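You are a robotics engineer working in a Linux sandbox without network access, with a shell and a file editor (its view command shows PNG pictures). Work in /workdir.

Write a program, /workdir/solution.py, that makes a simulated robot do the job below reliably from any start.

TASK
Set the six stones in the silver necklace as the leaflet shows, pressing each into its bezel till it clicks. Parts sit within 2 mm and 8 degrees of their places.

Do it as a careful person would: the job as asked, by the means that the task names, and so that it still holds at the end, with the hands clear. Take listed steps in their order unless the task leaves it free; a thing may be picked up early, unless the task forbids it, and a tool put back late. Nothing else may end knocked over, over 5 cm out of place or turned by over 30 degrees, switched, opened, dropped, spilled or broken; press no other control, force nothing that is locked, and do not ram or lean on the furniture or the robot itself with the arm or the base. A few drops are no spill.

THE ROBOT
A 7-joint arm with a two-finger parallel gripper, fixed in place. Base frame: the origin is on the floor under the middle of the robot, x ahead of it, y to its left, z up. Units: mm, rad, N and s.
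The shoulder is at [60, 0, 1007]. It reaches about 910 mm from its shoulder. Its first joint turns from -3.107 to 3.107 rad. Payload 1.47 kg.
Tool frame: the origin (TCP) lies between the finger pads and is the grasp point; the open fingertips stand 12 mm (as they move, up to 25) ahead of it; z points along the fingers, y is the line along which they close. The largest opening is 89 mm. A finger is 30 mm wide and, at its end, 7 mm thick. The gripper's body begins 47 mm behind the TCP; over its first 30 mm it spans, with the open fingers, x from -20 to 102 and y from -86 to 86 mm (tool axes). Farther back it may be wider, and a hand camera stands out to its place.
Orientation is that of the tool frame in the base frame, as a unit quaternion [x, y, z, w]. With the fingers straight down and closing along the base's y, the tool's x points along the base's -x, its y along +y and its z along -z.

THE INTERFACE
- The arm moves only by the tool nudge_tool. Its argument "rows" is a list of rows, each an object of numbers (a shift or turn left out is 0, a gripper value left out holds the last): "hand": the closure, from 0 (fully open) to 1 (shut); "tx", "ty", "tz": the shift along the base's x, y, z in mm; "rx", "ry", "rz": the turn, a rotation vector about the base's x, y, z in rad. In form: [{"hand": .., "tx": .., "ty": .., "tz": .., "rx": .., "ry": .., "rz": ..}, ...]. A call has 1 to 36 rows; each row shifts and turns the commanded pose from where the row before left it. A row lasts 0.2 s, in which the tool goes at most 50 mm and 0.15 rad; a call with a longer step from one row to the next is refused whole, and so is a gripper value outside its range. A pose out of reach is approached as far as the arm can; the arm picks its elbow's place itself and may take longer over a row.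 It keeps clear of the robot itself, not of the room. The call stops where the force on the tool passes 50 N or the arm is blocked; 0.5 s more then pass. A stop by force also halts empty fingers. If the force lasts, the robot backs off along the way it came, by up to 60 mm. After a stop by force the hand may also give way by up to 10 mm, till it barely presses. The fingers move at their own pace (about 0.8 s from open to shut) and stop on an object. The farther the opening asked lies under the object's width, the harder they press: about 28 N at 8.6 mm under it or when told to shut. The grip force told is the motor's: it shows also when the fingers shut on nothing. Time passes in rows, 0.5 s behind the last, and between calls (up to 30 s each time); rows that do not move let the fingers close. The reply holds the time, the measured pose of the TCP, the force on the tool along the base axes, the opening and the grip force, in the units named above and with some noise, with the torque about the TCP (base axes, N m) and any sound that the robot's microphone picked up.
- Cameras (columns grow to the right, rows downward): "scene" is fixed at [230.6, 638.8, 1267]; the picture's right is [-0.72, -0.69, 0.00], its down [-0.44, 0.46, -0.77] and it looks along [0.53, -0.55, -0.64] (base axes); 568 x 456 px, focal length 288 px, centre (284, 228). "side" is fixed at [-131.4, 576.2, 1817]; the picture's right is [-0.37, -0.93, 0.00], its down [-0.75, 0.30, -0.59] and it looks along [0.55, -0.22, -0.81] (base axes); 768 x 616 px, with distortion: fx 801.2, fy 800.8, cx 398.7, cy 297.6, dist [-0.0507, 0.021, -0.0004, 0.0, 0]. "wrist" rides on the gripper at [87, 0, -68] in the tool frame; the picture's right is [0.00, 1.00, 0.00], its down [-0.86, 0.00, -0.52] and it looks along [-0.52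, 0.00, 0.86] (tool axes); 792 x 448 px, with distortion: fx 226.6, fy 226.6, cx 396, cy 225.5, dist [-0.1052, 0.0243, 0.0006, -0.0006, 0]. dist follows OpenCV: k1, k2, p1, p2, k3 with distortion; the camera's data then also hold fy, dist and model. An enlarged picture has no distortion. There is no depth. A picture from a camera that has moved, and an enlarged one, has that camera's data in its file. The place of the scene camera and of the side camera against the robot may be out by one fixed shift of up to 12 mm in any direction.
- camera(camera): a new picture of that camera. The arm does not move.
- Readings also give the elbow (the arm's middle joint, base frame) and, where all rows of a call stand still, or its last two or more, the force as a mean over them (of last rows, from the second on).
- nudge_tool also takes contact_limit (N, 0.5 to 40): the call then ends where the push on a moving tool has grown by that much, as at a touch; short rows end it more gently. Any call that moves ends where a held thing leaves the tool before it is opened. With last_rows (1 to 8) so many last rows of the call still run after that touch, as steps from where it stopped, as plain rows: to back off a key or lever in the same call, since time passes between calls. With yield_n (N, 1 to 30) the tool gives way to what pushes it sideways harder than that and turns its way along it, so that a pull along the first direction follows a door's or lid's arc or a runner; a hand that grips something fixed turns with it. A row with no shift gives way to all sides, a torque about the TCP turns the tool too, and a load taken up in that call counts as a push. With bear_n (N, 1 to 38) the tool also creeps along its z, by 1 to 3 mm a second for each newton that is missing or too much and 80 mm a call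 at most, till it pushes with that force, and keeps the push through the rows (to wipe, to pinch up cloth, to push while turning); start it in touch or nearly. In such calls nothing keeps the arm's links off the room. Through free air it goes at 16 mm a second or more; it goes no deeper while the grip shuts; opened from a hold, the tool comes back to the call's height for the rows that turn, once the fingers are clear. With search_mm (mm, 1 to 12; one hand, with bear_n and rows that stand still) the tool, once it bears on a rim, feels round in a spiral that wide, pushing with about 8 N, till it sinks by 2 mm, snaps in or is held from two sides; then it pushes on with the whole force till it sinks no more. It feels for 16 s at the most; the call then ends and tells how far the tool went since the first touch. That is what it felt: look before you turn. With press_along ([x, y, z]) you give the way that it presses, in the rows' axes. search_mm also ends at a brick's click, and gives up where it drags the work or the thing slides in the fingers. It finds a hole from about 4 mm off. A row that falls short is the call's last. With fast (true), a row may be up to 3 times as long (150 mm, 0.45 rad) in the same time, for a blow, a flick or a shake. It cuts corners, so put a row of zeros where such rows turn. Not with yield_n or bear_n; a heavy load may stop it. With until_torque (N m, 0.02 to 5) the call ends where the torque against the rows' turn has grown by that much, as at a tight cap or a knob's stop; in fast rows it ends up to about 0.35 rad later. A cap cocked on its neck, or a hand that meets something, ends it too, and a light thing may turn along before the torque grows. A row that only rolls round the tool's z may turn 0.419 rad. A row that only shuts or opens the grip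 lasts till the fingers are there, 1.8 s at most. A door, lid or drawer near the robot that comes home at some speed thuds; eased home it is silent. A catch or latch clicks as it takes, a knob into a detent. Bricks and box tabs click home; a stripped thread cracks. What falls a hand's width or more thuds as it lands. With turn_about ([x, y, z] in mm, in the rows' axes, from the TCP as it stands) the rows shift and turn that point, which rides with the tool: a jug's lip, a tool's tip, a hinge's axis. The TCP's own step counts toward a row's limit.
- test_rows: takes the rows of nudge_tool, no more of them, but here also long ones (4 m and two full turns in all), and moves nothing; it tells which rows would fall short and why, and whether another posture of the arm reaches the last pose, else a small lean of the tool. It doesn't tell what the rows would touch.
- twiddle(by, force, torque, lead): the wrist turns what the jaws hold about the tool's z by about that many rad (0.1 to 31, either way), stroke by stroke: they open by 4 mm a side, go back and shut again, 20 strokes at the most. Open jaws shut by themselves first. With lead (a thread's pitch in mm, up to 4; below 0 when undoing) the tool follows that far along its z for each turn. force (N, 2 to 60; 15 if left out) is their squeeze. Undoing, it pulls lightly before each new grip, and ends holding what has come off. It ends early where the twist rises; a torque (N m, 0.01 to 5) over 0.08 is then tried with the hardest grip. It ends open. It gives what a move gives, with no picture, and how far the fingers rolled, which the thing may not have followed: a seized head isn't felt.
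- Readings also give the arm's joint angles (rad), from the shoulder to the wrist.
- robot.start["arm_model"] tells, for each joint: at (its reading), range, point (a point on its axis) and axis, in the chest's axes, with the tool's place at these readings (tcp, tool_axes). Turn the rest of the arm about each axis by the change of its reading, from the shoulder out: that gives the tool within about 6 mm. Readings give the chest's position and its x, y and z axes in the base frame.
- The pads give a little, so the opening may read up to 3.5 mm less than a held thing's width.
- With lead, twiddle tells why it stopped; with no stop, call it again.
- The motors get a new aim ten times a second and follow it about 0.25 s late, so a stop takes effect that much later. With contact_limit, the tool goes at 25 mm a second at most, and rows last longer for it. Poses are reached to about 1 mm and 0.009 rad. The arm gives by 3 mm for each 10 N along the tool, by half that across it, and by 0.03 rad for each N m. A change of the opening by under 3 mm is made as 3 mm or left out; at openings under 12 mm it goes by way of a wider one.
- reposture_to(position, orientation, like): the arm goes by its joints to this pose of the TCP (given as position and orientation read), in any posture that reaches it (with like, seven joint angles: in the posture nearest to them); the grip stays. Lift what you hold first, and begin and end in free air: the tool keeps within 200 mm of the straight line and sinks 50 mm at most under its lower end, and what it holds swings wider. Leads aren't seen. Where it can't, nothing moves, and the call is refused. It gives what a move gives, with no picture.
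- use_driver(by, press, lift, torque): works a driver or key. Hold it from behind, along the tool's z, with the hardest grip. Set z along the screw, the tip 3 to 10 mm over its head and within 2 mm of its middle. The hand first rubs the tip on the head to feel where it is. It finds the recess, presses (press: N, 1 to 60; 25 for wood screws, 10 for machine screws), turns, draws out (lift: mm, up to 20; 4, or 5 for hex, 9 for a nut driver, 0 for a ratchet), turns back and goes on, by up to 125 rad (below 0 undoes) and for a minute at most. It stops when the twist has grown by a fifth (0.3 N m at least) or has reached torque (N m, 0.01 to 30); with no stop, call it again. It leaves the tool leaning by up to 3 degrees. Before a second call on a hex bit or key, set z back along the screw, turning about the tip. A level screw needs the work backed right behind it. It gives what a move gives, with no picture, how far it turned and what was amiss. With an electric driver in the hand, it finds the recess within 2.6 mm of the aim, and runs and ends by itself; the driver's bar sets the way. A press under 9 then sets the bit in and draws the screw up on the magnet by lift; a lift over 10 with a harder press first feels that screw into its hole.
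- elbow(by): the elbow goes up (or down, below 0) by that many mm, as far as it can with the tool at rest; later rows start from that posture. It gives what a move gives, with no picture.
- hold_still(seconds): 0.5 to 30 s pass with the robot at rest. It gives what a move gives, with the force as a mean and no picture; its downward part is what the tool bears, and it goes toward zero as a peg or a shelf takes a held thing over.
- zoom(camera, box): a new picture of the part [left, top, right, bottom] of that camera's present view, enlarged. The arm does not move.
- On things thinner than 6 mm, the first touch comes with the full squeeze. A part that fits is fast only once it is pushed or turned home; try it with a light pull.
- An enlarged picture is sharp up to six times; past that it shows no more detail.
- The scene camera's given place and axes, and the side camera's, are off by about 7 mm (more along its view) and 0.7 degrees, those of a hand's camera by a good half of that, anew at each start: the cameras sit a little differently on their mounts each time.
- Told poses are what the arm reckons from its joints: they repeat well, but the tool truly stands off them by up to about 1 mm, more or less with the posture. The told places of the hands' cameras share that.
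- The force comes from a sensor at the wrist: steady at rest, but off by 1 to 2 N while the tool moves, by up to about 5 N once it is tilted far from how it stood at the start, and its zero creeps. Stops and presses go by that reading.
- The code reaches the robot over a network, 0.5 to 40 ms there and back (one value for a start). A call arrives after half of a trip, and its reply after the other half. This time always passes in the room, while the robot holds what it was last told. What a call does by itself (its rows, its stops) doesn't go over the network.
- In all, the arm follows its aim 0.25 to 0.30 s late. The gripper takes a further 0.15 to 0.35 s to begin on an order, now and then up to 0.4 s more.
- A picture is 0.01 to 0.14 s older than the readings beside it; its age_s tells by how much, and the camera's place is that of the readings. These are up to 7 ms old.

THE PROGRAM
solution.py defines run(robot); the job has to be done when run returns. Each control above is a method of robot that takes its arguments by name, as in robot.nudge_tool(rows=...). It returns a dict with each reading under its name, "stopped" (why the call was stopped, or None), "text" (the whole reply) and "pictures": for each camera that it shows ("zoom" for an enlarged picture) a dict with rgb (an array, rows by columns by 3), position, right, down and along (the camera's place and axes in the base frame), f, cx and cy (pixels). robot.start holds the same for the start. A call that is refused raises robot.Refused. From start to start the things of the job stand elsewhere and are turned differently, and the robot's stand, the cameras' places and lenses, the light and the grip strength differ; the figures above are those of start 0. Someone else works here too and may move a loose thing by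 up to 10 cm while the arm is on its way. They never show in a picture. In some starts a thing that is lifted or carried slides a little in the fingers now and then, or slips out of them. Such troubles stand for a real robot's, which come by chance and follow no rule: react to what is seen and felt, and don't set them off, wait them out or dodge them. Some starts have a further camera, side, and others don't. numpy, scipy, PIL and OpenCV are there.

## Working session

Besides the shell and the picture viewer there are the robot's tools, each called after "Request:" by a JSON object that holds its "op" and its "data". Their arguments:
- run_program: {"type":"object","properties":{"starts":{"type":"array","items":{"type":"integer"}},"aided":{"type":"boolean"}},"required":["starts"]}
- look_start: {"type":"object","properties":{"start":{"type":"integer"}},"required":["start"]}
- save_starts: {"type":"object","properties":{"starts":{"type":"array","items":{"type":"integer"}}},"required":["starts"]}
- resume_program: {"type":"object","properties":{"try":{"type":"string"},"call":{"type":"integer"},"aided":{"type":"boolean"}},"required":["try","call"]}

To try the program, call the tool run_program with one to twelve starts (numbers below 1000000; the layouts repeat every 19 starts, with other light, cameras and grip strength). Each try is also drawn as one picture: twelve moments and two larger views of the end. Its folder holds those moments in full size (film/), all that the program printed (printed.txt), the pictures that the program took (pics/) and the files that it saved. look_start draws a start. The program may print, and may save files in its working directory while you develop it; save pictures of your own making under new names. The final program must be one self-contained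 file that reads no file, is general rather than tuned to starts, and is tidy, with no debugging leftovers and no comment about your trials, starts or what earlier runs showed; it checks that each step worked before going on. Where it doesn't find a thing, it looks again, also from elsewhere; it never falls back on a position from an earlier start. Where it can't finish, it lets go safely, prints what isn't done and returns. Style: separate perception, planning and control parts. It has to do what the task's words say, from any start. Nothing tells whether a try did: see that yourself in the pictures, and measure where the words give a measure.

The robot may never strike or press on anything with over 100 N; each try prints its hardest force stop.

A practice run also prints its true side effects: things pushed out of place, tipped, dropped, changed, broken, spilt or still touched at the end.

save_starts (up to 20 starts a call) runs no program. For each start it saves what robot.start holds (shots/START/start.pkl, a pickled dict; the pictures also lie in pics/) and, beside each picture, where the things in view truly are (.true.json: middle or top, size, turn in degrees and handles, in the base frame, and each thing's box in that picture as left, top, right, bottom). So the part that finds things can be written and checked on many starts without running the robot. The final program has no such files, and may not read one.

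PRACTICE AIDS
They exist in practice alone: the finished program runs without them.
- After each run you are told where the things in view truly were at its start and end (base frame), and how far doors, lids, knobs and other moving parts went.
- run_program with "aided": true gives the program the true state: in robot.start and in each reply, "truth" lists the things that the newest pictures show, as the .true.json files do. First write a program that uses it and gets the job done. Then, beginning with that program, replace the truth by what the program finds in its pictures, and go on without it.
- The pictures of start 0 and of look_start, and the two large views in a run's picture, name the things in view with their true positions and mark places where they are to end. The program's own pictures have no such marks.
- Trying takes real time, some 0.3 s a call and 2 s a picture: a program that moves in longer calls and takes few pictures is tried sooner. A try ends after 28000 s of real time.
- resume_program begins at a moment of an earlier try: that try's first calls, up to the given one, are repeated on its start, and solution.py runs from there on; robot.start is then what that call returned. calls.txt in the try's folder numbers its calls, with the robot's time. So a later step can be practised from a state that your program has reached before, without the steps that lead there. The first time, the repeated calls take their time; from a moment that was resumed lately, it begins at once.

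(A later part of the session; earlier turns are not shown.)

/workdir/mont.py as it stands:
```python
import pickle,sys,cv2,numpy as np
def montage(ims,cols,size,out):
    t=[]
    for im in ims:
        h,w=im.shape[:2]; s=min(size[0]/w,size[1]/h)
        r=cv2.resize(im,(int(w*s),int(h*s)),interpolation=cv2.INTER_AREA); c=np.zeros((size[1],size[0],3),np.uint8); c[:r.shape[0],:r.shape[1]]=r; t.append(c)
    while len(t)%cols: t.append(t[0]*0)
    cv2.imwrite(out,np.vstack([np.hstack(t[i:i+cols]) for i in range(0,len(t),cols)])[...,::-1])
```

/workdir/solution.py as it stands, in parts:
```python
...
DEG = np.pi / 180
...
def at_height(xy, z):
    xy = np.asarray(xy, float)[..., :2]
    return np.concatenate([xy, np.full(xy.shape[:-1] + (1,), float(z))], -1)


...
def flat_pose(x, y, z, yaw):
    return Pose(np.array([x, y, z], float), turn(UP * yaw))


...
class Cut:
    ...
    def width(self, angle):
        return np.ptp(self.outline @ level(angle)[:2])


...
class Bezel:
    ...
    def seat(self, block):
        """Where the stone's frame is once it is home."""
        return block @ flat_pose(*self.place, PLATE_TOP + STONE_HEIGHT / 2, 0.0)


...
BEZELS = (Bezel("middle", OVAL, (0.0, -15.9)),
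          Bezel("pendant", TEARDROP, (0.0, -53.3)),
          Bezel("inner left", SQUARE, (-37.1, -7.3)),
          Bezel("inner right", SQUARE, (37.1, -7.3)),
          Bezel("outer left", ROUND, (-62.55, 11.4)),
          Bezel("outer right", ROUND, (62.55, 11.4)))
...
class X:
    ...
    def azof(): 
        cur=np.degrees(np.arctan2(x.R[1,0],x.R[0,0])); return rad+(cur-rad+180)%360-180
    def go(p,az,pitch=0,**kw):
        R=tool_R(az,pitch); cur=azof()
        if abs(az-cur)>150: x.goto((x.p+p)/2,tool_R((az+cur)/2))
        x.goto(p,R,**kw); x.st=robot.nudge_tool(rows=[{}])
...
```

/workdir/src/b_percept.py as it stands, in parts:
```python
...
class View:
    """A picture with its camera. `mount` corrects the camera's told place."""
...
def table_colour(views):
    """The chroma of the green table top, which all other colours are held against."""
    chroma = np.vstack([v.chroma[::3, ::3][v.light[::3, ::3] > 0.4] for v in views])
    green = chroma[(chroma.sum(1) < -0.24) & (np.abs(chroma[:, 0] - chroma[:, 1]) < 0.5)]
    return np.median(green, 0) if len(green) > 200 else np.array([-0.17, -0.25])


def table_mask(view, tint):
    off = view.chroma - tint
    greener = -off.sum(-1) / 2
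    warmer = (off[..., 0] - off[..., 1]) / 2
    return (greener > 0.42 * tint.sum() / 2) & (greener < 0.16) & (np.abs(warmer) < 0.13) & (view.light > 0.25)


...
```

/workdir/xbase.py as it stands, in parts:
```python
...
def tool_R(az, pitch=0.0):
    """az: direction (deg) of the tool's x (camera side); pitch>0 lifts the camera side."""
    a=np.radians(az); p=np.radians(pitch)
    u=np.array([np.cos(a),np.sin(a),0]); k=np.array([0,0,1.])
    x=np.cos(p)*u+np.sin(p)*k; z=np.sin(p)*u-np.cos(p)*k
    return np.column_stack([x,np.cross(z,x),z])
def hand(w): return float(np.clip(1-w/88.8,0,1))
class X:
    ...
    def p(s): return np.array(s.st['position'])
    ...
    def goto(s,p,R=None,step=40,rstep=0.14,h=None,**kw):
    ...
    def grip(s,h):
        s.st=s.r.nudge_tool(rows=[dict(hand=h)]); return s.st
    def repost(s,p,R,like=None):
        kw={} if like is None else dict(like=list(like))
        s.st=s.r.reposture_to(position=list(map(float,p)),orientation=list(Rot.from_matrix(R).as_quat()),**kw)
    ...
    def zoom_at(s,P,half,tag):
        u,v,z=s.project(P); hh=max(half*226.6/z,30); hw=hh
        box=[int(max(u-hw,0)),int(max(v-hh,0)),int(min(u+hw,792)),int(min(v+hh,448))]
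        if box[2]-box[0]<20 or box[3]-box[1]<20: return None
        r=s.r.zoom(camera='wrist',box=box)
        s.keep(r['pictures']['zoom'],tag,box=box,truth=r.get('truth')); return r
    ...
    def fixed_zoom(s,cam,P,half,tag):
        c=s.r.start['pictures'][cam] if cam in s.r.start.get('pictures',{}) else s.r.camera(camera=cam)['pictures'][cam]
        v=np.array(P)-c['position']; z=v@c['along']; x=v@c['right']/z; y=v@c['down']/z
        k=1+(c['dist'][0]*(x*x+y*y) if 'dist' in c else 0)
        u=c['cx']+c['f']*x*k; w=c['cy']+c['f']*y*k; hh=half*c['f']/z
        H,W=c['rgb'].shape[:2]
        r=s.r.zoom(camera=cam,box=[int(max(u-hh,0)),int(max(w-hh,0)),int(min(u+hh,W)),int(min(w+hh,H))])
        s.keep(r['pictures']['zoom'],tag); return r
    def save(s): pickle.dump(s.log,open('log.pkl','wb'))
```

```bash
cd /workdir; ls runs | tail -3; cut -c1-300 $(ls -d runs/010*)/printed.txt
```

```text
008_start7
009_start15
010_start15
over [382.1, 535.1, 796.8] [-0.3, 0.2, -0.1] 0.0 ['mean force: [-0.4, 0.31, -0.06]'] ["joints allow a turn about the tool's z of", 'stops so far']
touch [382.6, 535.3, 791.8] [-0.5, -0.2, 0.2] 0.0 ["stopped in row 7: the force on the tool changed by as much as was asked; the commanded pose now lies on the row's line, as far along as the tool got"] ["joints allow a turn about the tool's z of", 'stops so far', 'stopped in row 7']
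bear3 [382.8, 535.5, 791.7] [-1.5, -1.2, 3.5] 0.0 ['mean force: [-1.41, -1.07, 3.19]'] ["joints allow a turn about the tool's z of", 'stops so far']
bear6 [382.7, 535.5, 791.6] [-1.2, -1.7, 6.1] 0.0 ['mean force: [-1.49, -1.55, 5.37]'] ["joints allow a turn about the tool's z of", 'stops so far']
bear10 [382.9, 535.6, 791.5] [-3.9, -3.6, 9.9] 0.0 ['mean force: [-3.58, -3.55, 9.46]'] ["joints allow a turn about the tool's z of", 'stops so far']
bear14 [382.9, 535.6, 791.4] [-4.1, -4.6, 14.2] 0.0 ['mean force: [-3.99, -4.55, 13.37]'] ["joints allow a turn about the tool's z of", 'stops so far']
bear18 [382.9, 535.7, 790.4] [-5.3, -6.6, 17.6] 0.0 ['mean force: [-5.2, -6.04, 16.81]', 'heard: snap'] ["joints allow a turn about the tool's z of", 'heard', 'stops so far']
bear22 [382.9, 535.8, 790.4] [-6.7, -7.7, 20.9] 0.0 ['mean force: [-6.87, -8.0, 21.53]'] ["joints allow a turn about the tool's z of", 'stops so far']
bear27 [383.0, 535.8, 790.4] [-8.5, -9.7, 25.9] 0.0 ['mean force: [-8.58, -9.95, 26.21]'] ["joints allow a turn about the tool's z of", 'stops so far']
bear32 [383.0, 535.9, 790.4] [-10.9, -12.5, 32.3] 0.0 ['mean force: [-10.58, -12.11, 31.48]'] ["joints allow a turn about the tool's z of", 'stops so far']
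up [383.1, 536.0, 790.4] [-7.6, -9.0, 24.8] 0.0 ['mean force: [-7.79, -8.96, 24.9]'] ["joints allow a turn about the tool's z of", 'stops so far']
touch [383.2, 535.8, 790.6] [-1.1, -1.1, 3.7] 0.0 ["stopped in row 3: the force on the tool changed by as much as was asked; the commanded pose now lies on the row's line, as far along as the tool got"] ["joints allow a turn about the tool's z of", 'stops so far', 'stopped in row 3']
bear3 [382.4, 535.5, 790.6] [-0.2, -0.7, 2.7] 0.0 ['mean force: [-0.18, -0.34, 2.51]'] ["joints allow a turn about the tool's z of", 'stops so far']
[{'name': 'red teardrop stone', 'centre': [382.0, 534.0, 760.0], 'size': [20.0, 27.0, 13.0], 'yaw': 153.0, 'tilt': 0, 'foot_top_z': [754.0, 766.0]}] [382.5 535.2 761. ]
over [407.2, 448.3, 797.0] [-0.1, 0.4, 0.2] 0.0 ['mean force: [-0.15, 0.35, 0.09]'] ["joints allow a turn about the tool's z of", 'stops so far']
touch [407.4, 448.3, 791.8] [-0.3, 0.0, 0.6] 0.0 ["stopped in row 7: the force on the tool changed by as much as was asked; the commanded pose now lies on the row's line, as far along as the tool got"] ["joints allow a turn about the tool's z of", 'stops so far', 'stopped in row 7']
bear3 [407.8, 448.7, 791.7] [-0.6, -0.1, 2.8] 0.0 ['mean force: [-0.7, -0.29, 2.85]'] ["joints allow a turn about the tool's z of", 'stops so far']
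bear6 [408.0, 449.0, 791.6] [-2.1, -1.1, 6.2] 0.0 ['mean force: [-1.78, -1.08, 5.7]'] ["joints allow a turn about the tool's z of", 'stops so far']
bear10 [407.9, 449.0, 791.4] [-2.7, -2.0, 11.1] 0.0 ['mean force: [-2.24, -1.71, 9.56]'] ["joints allow a turn about the tool's z of", 'stops so far']
bear14 [408.1, 449.1, 791.3] [-4.0, -2.2, 14.3] 0.0 ['mean force: [-3.71, -2.13, 13.54]'] ["joints allow a turn about the tool's z of", 'stops so far']
bear18 [408.2, 449.1, 790.2] [-6.0, -3.4, 18.2] 0.0 ['mean force: [-5.32, -3.46, 17.05]', 'heard: snap'] ["joints allow a turn about the tool's z of", 'heard', 'stops so far']
bear22 [408.3, 449.2, 790.2] [-7.0, -5.4, 22.1] 0.0 ['mean force: [-6.88, -5.32, 21.54]'] ["joints allow a turn about the tool's z of", 'stops so far']
bear27 [408.4, 449.2, 790.1] [-8.7, -6.9, 25.9] 0.0 ['mean force: [-8.76, -7.02, 26.37]'] ["joints allow a turn about the tool's z of", 'stops so far']
bear32 [408.6, 449.3, 790.1] [-11.0, -8.6, 31.5] 0.0 ['mean force: [-10.74, -8.57, 31.35]'] ["joints allow a turn about the tool's z of", 'stops so far']
up [408.6, 449.0, 790.2] [-7.3, -4.9, 22.0] 0.0 ['mean force: [-7.41, -4.78, 22.07]'] ["joints allow a turn about the tool's z of", 'stops so far']
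touch [408.5, 448.6, 790.5] [-0.8, -1.2, 2.1] 0.0 ["stopped in row 2: the force on the tool changed by as much as was asked; the commanded pose now lies on the row's line, as far along as the tool got"] ["joints allow a turn about the tool's z of", 'stops so far', 'stopped in row 2']
bear3 [407.9, 448.8, 790.4] [-0.2, 0.1, 2.8] 0.0 ['mean force: [0.04, 0.03, 2.98]'] ["joints allow a turn about the tool's z of", 'stops so far']
[{'name': 'yellow round stone', 'centre': [406.0, 448.0, 760.0], 'size': [16.0, 16.0, 13.0], 'yaw': -96.0, 'tilt': 0, 'foot_top_z': [754.0, 766.0]}] [406.9 448.6 761. ]
over [327.9, 511.7, 797.0] [-0.4, 0.3, 0.1] 0.0 ['mean force: [-0.28, 0.06, 0.13]'] ["joints allow a turn about the tool's z of", 'stops so far']
touch [328.4, 512.1, 792.0] [-0.2, -0.1, 0.0] 0.0 ["stopped in row 7: the force on the tool changed by as much as was asked; the commanded pose now lies on the row's line, as far along as the tool got"] ["joints allow a turn about the tool's z of", 'stops so far', 'stopped in row 7']
bear3 [328.5, 512.4, 791.8] [-0.7, -0.8, 2.4] 0.0 ['mean force: [-0.99, -1.05, 2.92]'] ["joints allow a turn about the tool's z of", 'stops so far']
bear6 [328.6, 512.5, 791.7] [-2.0, -2.0, 6.0] 0.0 ['mean force: [-1.83, -1.99, 5.57]'] ["joints allow a turn about the tool's z of", 'stops so far']
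bear10 [328.6, 512.5, 791.6] [-3.1, -3.6, 9.7] 0.0 ['mean force: [-3.16, -3.6, 9.45]'] ["joints allow a turn about the tool's z of", 'stops so far']
bear14 [328.7, 512.5, 791.5] [-5.1, -6.0, 15.2] 0.0 ['mean force: [-4.11, -4.95, 13.34]'] ["joints allow a turn about the tool's z of", 'stops so far']
bear18 [328.6, 512.4, 791.0] [-5.7, -6.1, 18.7] 0.0 ['mean force: [-5.49, -6.59, 17.6]', 'heard: snap'] ["joints allow a turn about the tool's z of", 'heard', 'stops so far']
bear22 [328.6, 512.3, 790.5] [-5.9, -7.3, 21.9] 0.0 ['mean force: [-5.77, -7.22, 20.9]'] ["joints allow a turn about the tool's z of", 'stops so far']
bear27 [328.8, 512.5, 790.2] [-7.8, -9.7, 27.1] 0.0 ['mean force: [-7.57, -9.41, 26.63]'] ["joints allow a turn about the tool's z of", 'stops so far']
bear32 [328.9, 512.6, 790.2] [-9.0, -11.2, 31.1] 0.0 ['mean force: [-9.06, -11.15, 31.2]'] ["joints allow a turn about the tool's z of", 'stops so far']
up [328.7, 512.4, 790.2] [-6.2, -7.5, 22.2] 0.0 ['mean force: [-6.05, -7.68, 22.34]'] ["joints allow a turn about the tool's z of", 'stops so far']
touch [328.5, 512.2, 790.5] [-1.1, -1.1, 2.5] 0.0 ["stopped in row 2: the force on the tool changed by as much as was asked; the commanded pose now lies on the row's line, as far along as the tool got"] ["joints allow a turn about the tool's z of", 'stops so far', 'stopped in row 2']
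bear3 [328.5, 512.2, 790.4] [-0.8, -1.0, 2.8] 0.0 ['mean force: [-0.88, -0.82, 2.67]'] ["joints allow a turn about the tool's z of", 'stops so far']
[{'name': 'green square stone', 'centre': [328.0, 512.0, 760.0], 'size': [22.0, 22.0, 13.0], 'yaw': -118.0, 'tilt': 0, 'foot_top_z': [754.0, 766.0]}] [328.  512.3 761. ]
                                                                                                                                                                                                                                                                                                            
```

```bash
cd /workdir; cat >> xbase.py <<'E'
STD=('time_s','position','orientation','wrist_force','torque','gripper_width','grip_force','joint angles','elbow','chest position','chest axes','stops so far','mean force')
def extra(t): return [l[:150] for l in t['text'].split('\n') if l.split(':')[0] not in STD and not l.startswith('joints allow')]
def U(a): return np.array([np.cos(np.radians(a)),np.sin(np.radians(a)),0])
def _azof(s):
    y=s.R[:,1]; cur=np.degrees(np.arctan2(y[1],y[0]))+90; return s.rad+(cur-s.rad+180)%360-180
def _go(s,p,az,pitch=0,**kw):
    R=tool_R(az,pitch); cur=s.azof()
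    if abs(az-cur)>120: s.goto((s.p+p)/2,tool_R((az+cur)/2))
    s.goto(p,R,**kw)
    if s.st['stopped']: print('   STOP',s.st['stopped'][:200])
    s.st=s.r.nudge_tool(rows=[{}])
X.azof=_azof; X.go=_go
E
cat > e7.py <<'E'
def run(robot):
    np.set_printoptions(precision=1,suppress=True)
    x=X(robot); x.st=robot.nudge_tool(rows=[{}]); rad=x.rad=46
    block=flat_pose(357.26,488.3,752,151.73*DEG); byaw=151.73
    x.go(U(46)*480+[0,0,900],46)
    for bz,ga in ((BEZELS[5],126),(BEZELS[2],45),(BEZELS[1],0),(BEZELS[0],90)):
        T=robot.camera(camera='side')['truth']+robot.camera(camera='wrist')['truth']
        t=[t for t in T if t['name'].startswith(bz.cut.name) and 744<t['centre'][2]<748][0]
        P=np.array(t['centre']); back=t['foot_top_z'][0]; w=bz.cut.width(ga*DEG); sym=bz.cut.symmetry or 12
        _,k,f=min(((abs((t['yaw']+ga+90+k*360/sym+f-rad+180)%360-180)+abs((byaw+ga+90+f-rad+180)%360-180),k,f) for k in range(sym) for f in (0,180)))
        a1=rad+(t['yaw']+ga+90+k*360/sym+f-rad+180)%360-180; a2=rad+(byaw+ga+90+f-rad+180)%360-180
        x.go(at_height(P,back+90),a1,h=hand(w+12)); x.go(at_height(P,back+29),a1,step=10); zp=x.p[2]-back
        x.grip(hand(w-9)); x.go(at_height(P,back+80),a1); print('==',bz.name,'tip over back',zp-25,x.st['gripper_width'])
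        Q=bz.seat(block).p; x.go(at_height(Q,820),a2)
        for dx,dy,da in ((0,0,0),(1.2,0,0),(-1.2,0,0),(0,1.2,0),(0,-1.2,0),(2.2,0,0),(0,-2.2,0),(0,0,5),(0,0,-9),(-2.5,2.5,0)):
            if x.st['gripper_width']<w-3: print('lost'); break
            R=tool_R(a2+da); q=at_height(Q,758+zp+3)+R@[dx,dy,0]
            x.go(q,a2+da,step=10); x.go(q,a2+da)
            def rel(): return np.r_[(R.T@(x.p-Q))[:2],x.p[2]-zp]
            x.goto(x.p-[0,0,8],step=1,contact_limit=2); a=rel()
            x.st=robot.nudge_tool(rows=[{}]*6,bear_n=4); b=rel(); s=''
            if b[2]>755.5:
                x.st=robot.nudge_tool(rows=[{}]*4,bear_n=6,search_mm=4); s=(rel(),extra(x.st))
            print((dx,dy,da),'touch',a,'bear',b,x.st['gripper_width'],s)
            x.goto(x.p+[0,0,14],step=4); x.st=robot.nudge_tool(rows=[{}])
            x.zoom_at(x.p+x.R@[0,0,24],26,'held')
        x.go(at_height(Q,758+zp+3),a2); x.goto(x.p-[0,0,8],step=1,contact_limit=2); x.grip(hand(w+5)); x.go(x.p+[0,0,70],a2)
        x.go(U(40)*480+[0,0,900],46)
    x.save(); print(' '*2500)
E
cat src/*.py xbase.py e7.py > solution.py
```

```text
(no output)
```

Request:
{"op": "resume_program", "data": {"try": "009_start15", "call": 16, "aided": true}}

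```text
start 15: the program ran to its end; ended at 599 s after 372 calls; force stops 0; side effects: none; picture: runs/011_start15/film.png
truly, at the start (base frame, mm): setting block middle [357.0, 487.0, 744.0], turned 152.0 degrees; blue oval stone middle [535.0, 286.0, 746.0], turned -53.0 degrees; red teardrop stone middle [455.0, 198.0, 746.0], turned -148.0 degrees; green square stone middle [446.0, 325.0, 746.0], turned 5.0 degrees; yellow round stone middle [463.0, 281.0, 746.0], turned -170.0 degrees; green square stone middle [478.0, 230.0, 746.0], turned -48.0 degrees; yellow round stone middle [426.0, 395.0, 736.0], turned 172.0 degrees; yellow duster middle [76.0, 517.0, 742.0], its own corners [[115.0, 621.0, 739.0], [143.0, 554.0, 737.0], [66.0, 409.0, 731.0], [-40.0, 496.0, 731.0]], 40% lying open; stone pad middle [474.0, 283.0, 735.0], turned -41.0 degrees; polish bottle middle [503.0, 162.0, 769.0], turned -45.0 degrees
truly, at the end (base frame, mm): setting block middle [357.0, 487.0, 744.0], turned 152.0 degrees; blue oval stone middle [364.0, 502.0, 761.0], turned 153.0 degrees; red teardrop stone middle [383.0, 535.0, 762.0], turned 152.0 degrees; green square stone middle [393.0, 477.0, 761.0], turned 64.0 degrees; yellow round stone middle [498.0, 318.0, 746.0], turned -173.0 degrees; green square stone middle [478.0, 230.0, 746.0], turned -48.0 degrees; yellow round stone middle [426.0, 395.0, 736.0], turned 172.0 degrees; stone pad middle [474.0, 283.0, 735.0], turned -41.0 degrees; polish bottle middle [503.0, 162.0, 769.0], turned -45.0 degrees; rouge stick middle [552.0, 211.0, 762.0], turned -45.0 degrees; dusting brush middle [602.0, 261.0, 773.0], turned -45.0 degrees; care kit tray middle [648.0, 114.0, 744.0], turned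 -45.0 degrees; yellow duster middle [76.0, 517.0, 742.0], its own corners [[115.0, 621.0, 739.0], [143.0, 554.0, 737.0], [66.0, 409.0, 731.0], [-40.0, 496.0, 731.0]], 40% lying open; necklace leaflet middle [708.0, 517.0, 863.0], turned -43.0 degrees; pink flannel middle [234.0, 697.0, 749.0], its own corners [[243.0, 679.0, 731.0], [320.0, 656.0, 731.0], [307.0, 703.0, 749.0], [137.0, 685.0, 731.0]], 23% lying open
```

```bash
cd /workdir; cut -c1-330 $(ls -d runs/011*)/printed.txt
```

```text
== outer right tip over back 4.600000000000023 7.7
lost
== inner left tip over back 3.7999999999999545 18.0
(0, 0, 0) touch [ -0.2   0.1 756.8] bear [ -0.3   0.1 756.7] 18.0 (array([ -2.1,  -0.3, 755. ]), ['the tool went since the first touch: [0.1, -1.7, -1.9]', 'stopped in row 4: it sank and bears again, or is held from two sides; the commanded pose is now the measured one'])
(1.2, 0, 0) touch [  1.5   0.4 757.9] bear [  1.9   0.8 757.9] 18.0 (array([ -1.8,  -0.4, 755.1]), ['the tool went since the first touch: [0.1, -3.9, -2.7]', 'stopped in row 4: it sank and bears again, or is held from two sides; the commanded pose is now the measured one'])
(-1.2, 0, 0) touch [ -1.4   0.1 755. ] bear [ -1.4   0.1 754.9] 18.0 
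(0, 1.2, 0) touch [  0.1   1.  757.4] bear [  0.6   0.7 756.5] 18.0 (array([ -1.9,  -0.4, 755. ]), ['the tool went since the first touch: [-0.3, -2.7, -1.6]', 'stopped in row 4: it sank and bears again, or is held from two sides; the commanded pose is now the measured one'])
(0, -1.2, 0) touch [  0.5  -0.8 756.7] bear [  0.5  -0.8 756.7] 18.0 (array([ -1.7,  -0.6, 755.1]), ['the tool went since the first touch: [0.9, -2.2, -1.6]', 'stopped in row 4: it sank and bears again, or is held from two sides; the commanded pose is now the measured one'])
(2.2, 0, 0) touch [  2.6   0.1 756.7] bear [  2.7   0.1 756.7] 18.0 (array([  1.3,   0.7, 755.8]), ['the tool went since the first touch: [0.8, -1.0, -0.9]', 'stopped in row 4: it sank and bears again, or is held from two sides; the commanded pose is now the measured one'])
(0, -2.2, 0) touch [  0.4  -1.1 756.1] bear [  0.5  -0.9 755.8] 18.0 (array([ -3. ,  -0.6, 755. ]), ['the tool went since the first touch: [1.2, -3.5, -0.8]', 'stopped in row 4: it sank and bears again, or is held from two sides; the commanded pose is now the measured one'])
(0, 0, 5) touch [  0.7   0.2 754.9] bear [  0.5   0.3 754.8] 18.0 
(0, 0, -9) touch [ -0.1  -0.  754.9] bear [  0.1   0.1 754.9] 18.0 
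(-2.5, 2.5, 0) touch [ -2.2   1.9 757.9] bear [ -2.1   1.9 757.9] 18.0 (array([ -3.1,   0. , 755.1]), ['the tool went since the first touch: [-1.6, -1.6, -2.6]', 'stopped in row 4: it sank and bears again, or is held from two sides; the commanded pose is now the measured one'])
== pendant tip over back 4.399999999999977 19.7
(0, 0, 0) touch [  0.6  -0.  754.9] bear [  0.6  -0.  754.8] 19.7 
(1.2, 0, 0) touch [  0.9  -0.1 756.8] bear [  0.6  -0.  756.4] 19.7 (array([ -0.1,   0.4, 754.4]), ['the tool went since the first touch: [-0.2, -0.8, -2.0]'])
(-1.2, 0, 0) touch [ -0.5   0.  754.6] bear [ -0.4  -0.1 754.5] 19.7 
(0, 1.2, 0) touch [ -0.1   0.7 756.4] bear [ -0.2   0.6 756. ] 19.7 (array([ -1. ,   0.3, 754.2]), ['the tool went since the first touch: [-0.7, -0.6, -1.6]'])
(0, -1.2, 0) touch [  0.2  -1.2 757.4] bear [  0.5  -1.1 757.4] 19.7 (array([ -1.9,   0.6, 754.4]), ['the tool went since the first touch: [0.3, -2.9, -3.0]', 'stopped in row 4: it sank and bears again, or is held from two sides; the commanded pose is now the measured one'])
(2.2, 0, 0) touch [  2.2  -0.3 757. ] bear [  2.4  -0.3 757. ] 19.7 (array([ -1.9,   0.3, 754.4]), ['the tool went since the first touch: [-1.8, -4.2, -2.7]', 'stopped in row 4: it sank and bears again, or is held from two sides; the commanded pose is now the measured one'])
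(0, -2.2, 0) touch [  0.   -1.4 756.9] bear [  0.1  -1.3 756.9] 19.7 (array([ -2.2,   0.7, 754.6]), ['the tool went since the first touch: [0.8, -3.1, -2.3]', 'stopped in row 4: it sank and bears again, or is held from two sides; the commanded pose is now the measured one'])
(0, 0, 5) touch [  1.   -0.1 756.3] bear [  1.   -0.1 756.3] 19.7 (array([ -1.2,   0.2, 754.4]), ['the tool went since the first touch: [-0.7, -2.2, -1.8]', 'stopped in row 4: it sank and bears again, or is held from two sides; the commanded pose is now the measured one'])
(0, 0, -9) touch [ -0.    0.  755.4] bear [  0.1  -0.1 755.4] 19.7 
(-2.5, 2.5, 0) touch [ -3.1   2.2 757.7] bear [ -2.7   2.3 756.6] 19.7 (array([ -0.8,  -8.2, 755.1]), ['the tool went since the first touch: [-8.2, 6.6, -1.3]'])
== middle tip over back 5.0 22.8
(0, 0, 0) touch [  0.6   0.4 756.2] bear [  0.6   0.2 756.3] 22.8 (array([  0.9,   1.3, 754.9]), ['the tool went since the first touch: [-0.2, -1.2, -1.4]', 'stopped in row 4: it sank and bears again, or is held from two sides; the commanded pose is now the measured one'])
(1.2, 0, 0) touch [  1.1   0.1 756.3] bear [  0.9  -0.  756.2] 22.8 (array([  1.2,   1. , 754.5]), ['the tool went since the first touch: [-0.2, -0.9, -1.6]', 'stopped in row 4: it sank and bears again, or is held from two sides; the commanded pose is now the measured one'])
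(-1.2, 0, 0) touch [ -1.3   0.1 757.6] bear [ -0.5  -0.1 756.8] 22.8 (array([  0.6,   1.1, 754.5]), ['the tool went since the first touch: [-0.4, -0.9, -0.5]', 'stopped in row 4: it sank and bears again, or is held from two sides; the commanded pose is now the measured one'])
(0, 1.2, 0) touch [  0.7   0.8 755.3] bear [  0.8   0.4 754.3] 22.8 
(0, -1.2, 0) touch [ -0.4  -1.6 757.4] bear [ -0.4  -1.8 757.4] 22.8 (array([  0.6,   1.1, 754.3]), ['the tool went since the first touch: [-0.6, -3.1, -3.3]', 'stopped in row 4: it sank and bears again, or is held from two sides; the commanded pose is now the measured one'])
(2.2, 0, 0) touch [  1.4  -0.  756.4] bear [  1.1  -0.3 756.2] 22.8 (array([  0.7,   1.2, 753.9]), ['the tool went since the first touch: [-1.0, -1.1, -2.0]', 'stopped in row 4: it sank and bears again, or is held from two sides; the commanded pose is now the measured one'])
(0, -2.2, 0) touch [ -0.4  -2.7 757.2] bear [ -0.4  -2.9 757.2] 22.8 (array([  0.6,   1.1, 753.9]), ['the tool went since the first touch: [-1.1, -4.2, -3.1]', 'stopped in row 4: it sank and bears again, or is held from two sides; the commanded pose is now the measured one'])
(0, 0, 5) touch [  0.2   0.  755.5] bear [  0.2   0.  755.5] 22.8 
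(0, 0, -9) touch [  0.3   0.4 756.1] bear [  0.6   0.2 755.9] 22.8 (array([  0. ,   1.5, 756.1]), ['the tool went since the first touch: [-1.1, -0.7, 0.3]', 'stopped in row 4: it sank and bears again, or is held from two sides; the commanded pose is now the measured one'])
(-2.5, 2.5, 0) touch [ -2.1   2.8 756.8] bear [ -2.1   2.7 756.7] 22.8 (array([  0.5,   1. , 754. ]), ['the tool went since the first touch: [3.1, 0.1, -3.0]', 'stopped in row 4: it sank and bears again, or is held from two sides; the commanded pose is now the measured one'])
                                                                                                                                                                                                                                                                                                                                          
```

```bash
cd /workdir; cat > e8.py <<'E'
def run(robot):
    np.set_printoptions(precision=2,suppress=True)
    x=X(robot); rad=x.rad=46
    x.repost(U(46)*540+[0,0,930],tool_R(46),like=[0.85,0.3,0,1.2,0,1,0]); print(x.st['joint angles'],x.st['elbow'])
    S=np.array([315,305,730.]); x.go(S+[0,0,120],0,h=hand(20))
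    for az,pitch in ((0,0),(0,10),(0,25),(0,45),(0,58),(0,63),(0,67),(0,70),(0,0),(0,-10),(0,-25),(0,-35),(0,-42),(0,-46)):
        R=tool_R(az,pitch); low=25*np.cos(np.radians(pitch))+16*abs(np.sin(np.radians(pitch)))
        x.go(S+[0,0,low+30],az,pitch); x.go(S+[0,0,low+6],az,pitch,step=5,contact_limit=3)
        x.goto(x.p-[0,0,12],step=1,contact_limit=2); x.st=robot.nudge_tool(rows=[{}]*5,bear_n=2,press_along=[0,0,-1])
        print(az,pitch,'h',round(x.p[2]-730,1),'model',round(low,1),'F',x.st['wrist_force'],'T',x.st['torque'],'j',x.st['joint angles'],'el',x.st['elbow'])
        x.goto(x.p+[0,0,30])
        if pitch in(63,-42): x.fixed_zoom('scene',S+[0,0,80],260,'s'); x.fixed_zoom('side',S+[0,0,80],260,'s')
    x.go(S+[0,0,120],0)
    for w in (0,20,35,50):
        x.grip(hand(w)); x.go(S+[0,0,30],0); x.goto(x.p-[0,0,12],step=1,contact_limit=2); x.st=robot.nudge_tool(rows=[{}]*5,bear_n=2); print('w',w,x.p[2]-730); x.goto(x.p+[0,0,20])
    x.save(); print(' '*2500)
E
cat src/*.py xbase.py e8.py > solution.py
```

```text
(no output)
```

Request:
{"op": "run_program", "data": {"starts": [15], "aided": true}}

```text
start 15: the program ran to its end; ended at 157 s after 131 calls; force stops 0; side effects: none; picture: runs/012_start15/film.png
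truly, at the start (base frame, mm): setting block middle [357.0, 487.0, 744.0], turned 152.0 degrees; blue oval stone middle [535.0, 286.0, 746.0], turned -53.0 degrees; red teardrop stone middle [455.0, 198.0, 746.0], turned -148.0 degrees; green square stone middle [446.0, 325.0, 746.0], turned 5.0 degrees; yellow round stone middle [463.0, 281.0, 746.0], turned -170.0 degrees; green square stone middle [478.0, 230.0, 746.0], turned -48.0 degrees; yellow round stone middle [426.0, 395.0, 736.0], turned 172.0 degrees; yellow duster middle [76.0, 517.0, 742.0], its own corners [[115.0, 621.0, 739.0], [143.0, 554.0, 737.0], [66.0, 409.0, 731.0], [-40.0, 496.0, 731.0]], 40% lying open; stone pad middle [474.0, 283.0, 735.0], turned -41.0 degrees; polish bottle middle [503.0, 162.0, 769.0], turned -45.0 degrees
truly, at the end (base frame, mm): setting block middle [357.0, 487.0, 744.0], turned 152.0 degrees; blue oval stone middle [536.0, 286.0, 746.0], turned -53.0 degrees; red teardrop stone middle [456.0, 198.0, 746.0], turned -148.0 degrees; green square stone middle [448.0, 327.0, 746.0], turned 7.0 degrees; yellow round stone middle [463.0, 281.0, 746.0], turned -171.0 degrees; green square stone middle [478.0, 230.0, 746.0], turned -48.0 degrees; yellow round stone middle [426.0, 395.0, 736.0], turned 172.0 degrees; stone pad middle [474.0, 284.0, 735.0], turned -41.0 degrees; polish bottle middle [503.0, 162.0, 769.0], turned -45.0 degrees; rouge stick middle [552.0, 211.0, 762.0], turned -45.0 degrees; dusting brush middle [602.0, 261.0, 773.0], turned -45.0 degrees; yellow duster middle [76.0, 517.0, 742.0], its own corners [[115.0, 621.0, 739.0], [143.0, 554.0, 737.0], [66.0, 409.0, 731.0], [-40.0, 496.0, 731.0]], 40% lying open; care kit tray middle [648.0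, 114.0, 744.0], turned -45.0 degrees; pink flannel middle [234.0, 697.0, 749.0], its own corners [[243.0, 679.0, 731.0], [320.0, 656.0, 731.0], [307.0, 703.0, 749.0], [137.0, 685.0, 731.0]], 23% lying open; necklace leaflet middle [708.0, 517.0, 863.0], turned -43.0 degrees
```

```bash
cd /workdir; cut -c1-330 $(ls -d runs/012*)/printed.txt; python3 - <<'E'
import pickle
from mont import montage
L=pickle.load(open('runs/012_start15/log.pkl','rb'))
montage([l['rgb'] for l in L],2,(600,480),'v/m.png')
E
```

```text
[0.88, 0.136, 0.009, 1.986, -0.005, 1.018, 0.094] [118.0, 71.1, 1290.0]
0 0 h 25.7 model 25.0 F [-0.4, -0.5, 2.7] T [0.01, 0.02, 0.03] j [0.864, 0.204, 0.009, 2.517, -0.016, 0.419, 0.888] el [131.8, 85.2, 1282.9]
0 10 h 27.8 model 27.4 F [-0.8, -0.8, 2.9] T [0.02, -0.02, 0.02] j [0.939, 0.173, -0.059, 2.59, -0.443, 0.293, 1.302] el [123.0, 79.8, 1286.9]
0 25 h 29.6 model 29.4 F [-0.5, -0.3, 0.0] T [0.04, -0.08, 0.03] j [1.021, 0.171, -0.103, 2.581, -1.253, 0.351, 2.11] el [116.9, 83.1, 1287.0]
0 45 h 28.6 model 29.0 F [-1.0, -1.1, 2.8] T [0.04, -0.06, 0.04] j [1.127, 0.227, -0.002, 2.588, -1.667, 0.695, 2.672] el [110.2, 106.1, 1281.1]
0 58 h 26.4 model 26.8 F [-1.0, -1.0, 3.4] T [0.03, -0.02, 0.04] j [1.218, 0.346, 0.07, 2.58, -1.721, 1.0, 2.885] el [108.1, 141.0, 1265.0]
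0 63 h 25.1 model 25.6 F [-0.9, -1.0, 3.5] T [0.05, 0.02, 0.08] j [1.241, 0.4, 0.094, 2.567, -1.723, 1.103, 2.939] el [108.0, 155.0, 1255.9]
0 67 h 23.7 model 24.5 F [-0.5, -0.5, 1.1] T [0.04, 0.04, 0.09] j [1.262, 0.452, 0.112, 2.557, -1.731, 1.19, 2.988] el [106.9, 168.1, 1248.1]
0 70 h 23.1 model 23.6 F [-0.5, -1.1, 3.4] T [0.02, 0.11, 0.14] j [1.274, 0.49, 0.124, 2.541, -1.719, 1.251, 3.014] el [106.8, 178.1, 1241.0]
0 0 h 25.8 model 25.0 F [-0.2, -0.2, 0.4] T [0.0, -0.01, 0.01] j [0.737, 0.209, 0.129, 2.51, -0.059, 0.431, 0.916] el [138.1, 79.9, 1283.0]
0 -10 h 28.0 model 27.4 F [-0.3, 0.4, 0.7] T [-0.07, -0.07, 0.02] j [0.66, 0.251, 0.164, 2.409, 0.159, 0.607, 0.682] el [151.9, 82.1, 1278.0]
0 -25 h 29.7 model 29.4 F [-0.5, 0.6, 3.1] T [-0.19, 0.0, 0.07] j [0.569, 0.377, 0.171, 2.213, 0.291, 0.911, 0.513] el [186.8, 92.1, 1260.1]
0 -35 h 29.5 model 29.7 F [-0.5, 0.4, 3.0] T [-0.17, 0.02, 0.07] j [0.517, 0.482, 0.173, 2.082, 0.335, 1.094, 0.457] el [213.0, 96.9, 1242.9]
0 -42 h 30.9 model 29.3 F [0.1, 1.2, 1.8] T [-0.13, -0.21, 0.13] j [0.489, 0.564, 0.175, 1.977, 0.347, 1.23, 0.443] el [233.1, 101.9, 1226.7]
   STOP stopped in row 5: the force on the tool changed by as much as was asked; the commanded pose now lies on the row's line, as far along as the tool got
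0 -46 h 39.5 model 28.9 F [0.2, 1.0, 0.6] T [-0.12, -0.04, 0.11] j [0.463, 0.602, 0.182, 1.916, 0.361, 1.328, 0.428] el [241.9, 101.0, 1219.0]
w 0 24.799999999999955
w 20 25.799999999999955
w 35 25.0
w 50 23.200000000000045
                                                                                                                                                                                                                                                                                                                                          
```

View /workdir/v/m.png

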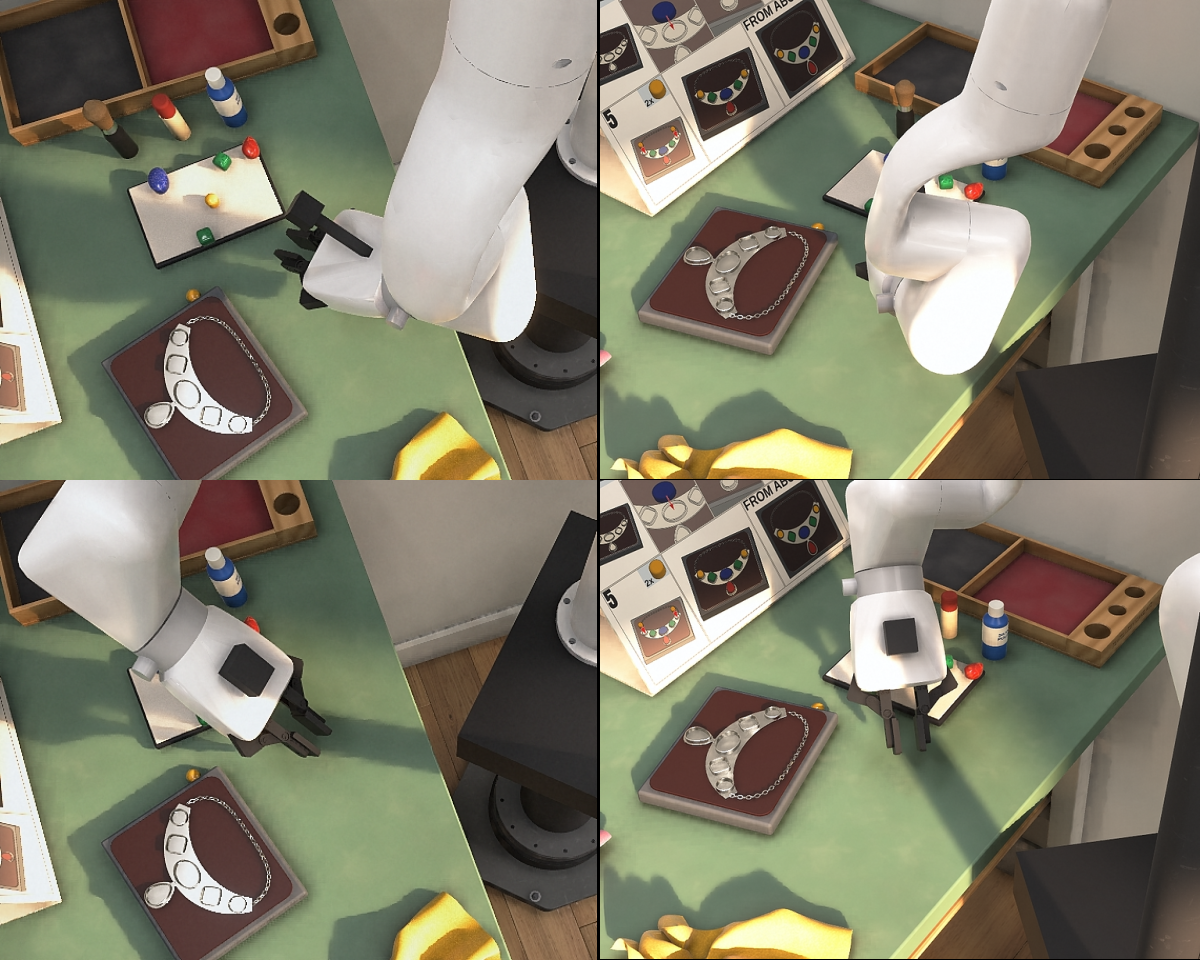

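```bash
cd /workdir; cat > t_mask.py <<'E'
exec(open('src/a_models.py').read()+open('src/b_percept.py').read())
import pickle
from mont import montage
ims=[]
for s in (0,10,15,2,3,5,8,9,13,14,16,18):
    st=pickle.load(open(f'shots/{s}/start.pkl','rb')); v=View(st['pictures']['wrist']); tint=table_colour([v])
    m=table_mask(v,tint); im=v.rgb.copy()
    e=cv2.morphologyEx(m.astype(np.uint8),cv2.MORPH_GRADIENT,np.ones((2,2)))>0; im[e]=(255,0,255); ims.append(im[:380]); print(s,tint.round(2))
montage(ims,3,(640,308),'v/m.png')
E
python3 t_mask.py
```

```text
0 [-0.04 -0.32]
10 [-0.11 -0.25]
15 [-0.09 -0.3 ]
2 [-0.16 -0.2 ]
3 [-0.14 -0.23]
5 [-0.26 -0.19]
8 [-0.15 -0.27]
9 [-0.13 -0.22]
13 [-0.16 -0.22]
14 [-0.18 -0.27]
16 [-0.15 -0.2 ]
18 [-0.11 -0.3 ]
```

View /workdir/v/m.png

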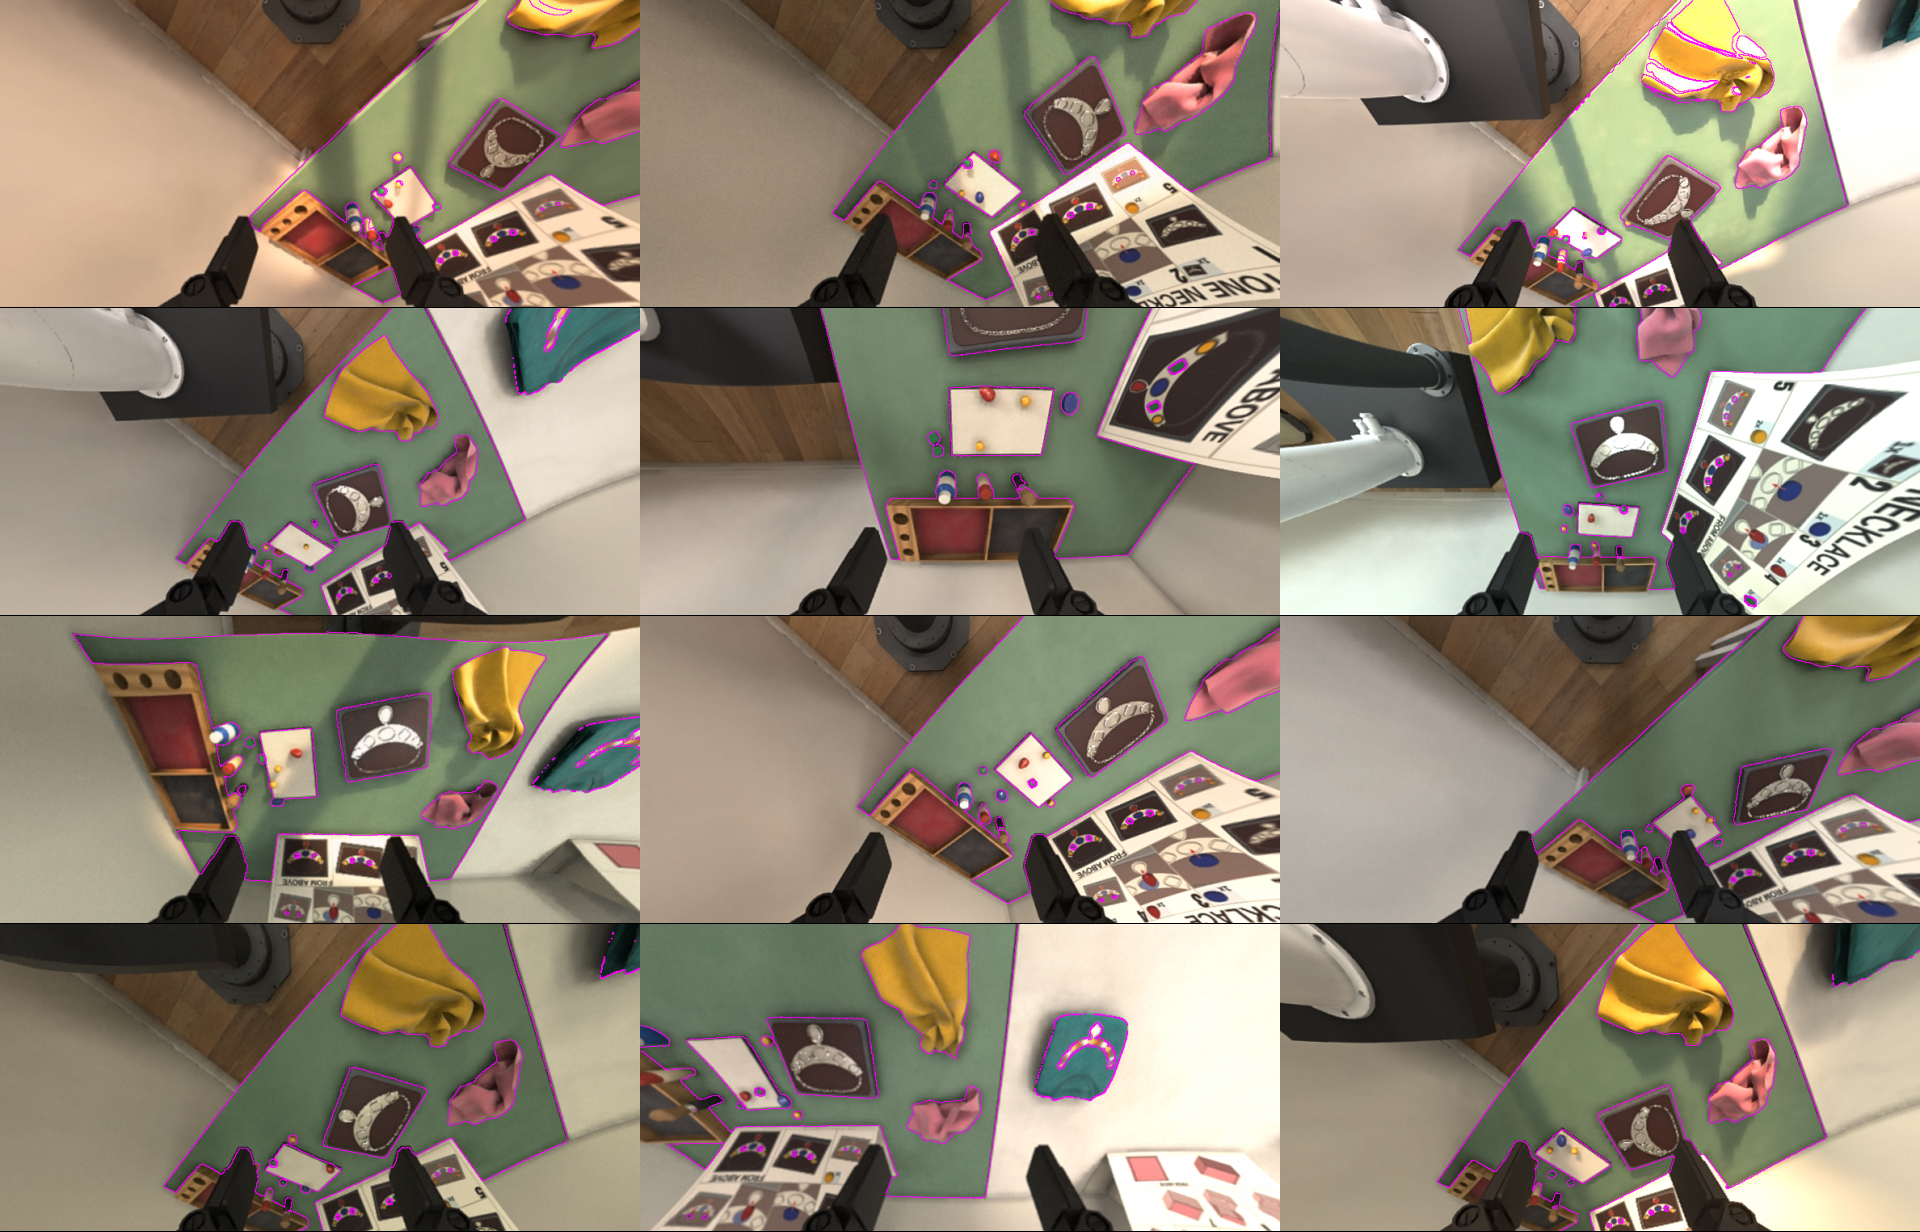

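```bash
cd /workdir; python3 - <<'E'
import pickle,json,glob,numpy as np
for s in range(19):
    st=pickle.load(open(f'shots/{s}/start.pkl','rb'))
    T=sum([json.load(open(f))['things'] for f in glob.glob(f'shots/{s}/pics/*.true.json')],[])
    B=np.array([t['centre'] for t in T if t['name']=='setting block'][0])
    c=np.array(st['pictures']['scene']['position']); d=np.array(st['pictures']['side']['position'])
    print(s,'block',B[:2],'r',round(np.linalg.norm(B[:2]-[60,0])),'scene',c.round(),'dist',round(np.linalg.norm((c-B)[:2])),'r',round(np.linalg.norm(c[:2]-[60,0])),'side',d.round(),'j',np.round(st['joint angles'],1))
E
```

```text
0 block [507. 462.] r 643 scene [ 231.  639. 1267.] dist 328 r 661 side [-131.  576. 1817.] j [ 1.6 -0.8 -1.1  2.1 -0.6  1.5 -2.5]
1 block [505. 352.] r 567 scene [  62.  636. 1271.] dist 526 r 637 side [  22.  604. 1360.] j [ 1.  -0.5 -0.4  2.1 -0.2  1.5 -2.5]
2 block [386. 402.] r 518 scene [ 396.  637. 1265.] dist 235 r 720 side [-199.  568. 1288.] j [ 1.1 -0.5  0.   2.3  0.   1.4 -2. ]
3 block [ 43. 514.] r 514 scene [ 224.  642. 1262.] dist 222 r 663 side [-468.  257. 1408.] j [ 1.1  0.  -0.   1.9  0.   1.2 -2. ]
4 block [479.  16.] r 419 scene [ 220.  633. 1269.] dist 669 r 653 side [ 382.  464. 1471.] j [ 1.1 -0.6 -0.5  2.2 -0.3  1.5 -2.4]
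5 block [ 58. 549.] r 549 scene [ 213.  642. 1263.] dist 180 r 660 side [-442.  151. 1330.] j [ 1.6  0.1  0.   1.7 -0.   1.4 -1.5]
6 block [554.  47.] r 496 scene [ 233.  638. 1431.] dist 672 r 661 side [ 264.  371. 1504.] j [-0.7 -0.2  0.2  2.   0.   1.3  2.6]
7 block [489. 105.] r 442 scene [ 234.  640. 1430.] dist 592 r 663 side [ 134.  507. 1406.] j [ 1.4 -0.8 -1.   2.1 -0.6  1.6 -2.6]
8 block [ 388. -108.] r 345 scene [  64.  640. 1269.] dist 815 r 640 side [  72.  406. 1284.] j [-0.6 -0.2 -0.   2.  -0.   1.4  2.5]
9 block [373. 513.] r 601 scene [  62.  491. 1267.] dist 311 r 491 side [ -24.  712. 1472.] j [ 1.3 -0.4 -0.6  2.  -0.2  1.4 -2.4]
10 block [442. 422.] r 569 scene [ 225.  488. 1264.] dist 227 r 515 side [  30.  460. 1464.] j [ 1.5 -0.3 -0.9  2.  -0.3  1.4 -2.5]
11 block [492.  87.] r 441 scene [  64.  642. 1268.] dist 701 r 642 side [  94.  449. 1469.] j [ 0.9 -0.2 -0.3  2.  -0.1  1.4 -2.5]
12 block [359. 457.] r 546 scene [ 229.  639. 1266.] dist 224 r 661 side [ -92.  606. 1508.] j [ 1.   0.   0.   1.8  0.   1.4 -2.1]
13 block [537. 403.] r 624 scene [ 224. -480. 1276.] dist 937 r 508 side [ 506. -262. 1517.] j [ 1.4 -0.9 -1.   2.2 -0.7  1.5 -2.5]
14 block [438. 464.] r 598 scene [  63. -486. 1434.] dist 1021 r 486 side [ 362. -231. 1393.] j [ 0.9 -0.1  0.   2.1  0.   1.1 -2.2]
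15 block [357. 487.] r 570 scene [  52.  496. 1420.] dist 305 r 496 side [-569.  433. 1612.] j [ 1.2 -0.5 -0.   2.3 -0.   1.3 -1.9]
16 block [466. -54.] r 410 scene [  59.  486. 1428.] dist 676 r 486 side [ -55.  792. 1563.] j [ 0.5 -0.1  0.   2.  -0.   1.3 -2.6]
17 block [357. 376.] r 479 scene [  63.  642. 1267.] dist 396 r 642 side [ 165.  684. 1535.] j [ 1.1 -0.4  0.   2.3  0.   1.2 -2. ]
18 block [380. 539.] r 627 scene [ 396.  643. 1262.] dist 105 r 725 side [-1.000e+00  8.720e+02  1.421e+03] j [ 1.2 -0.1  0.1  2.   0.   1.2 -1.9]
```

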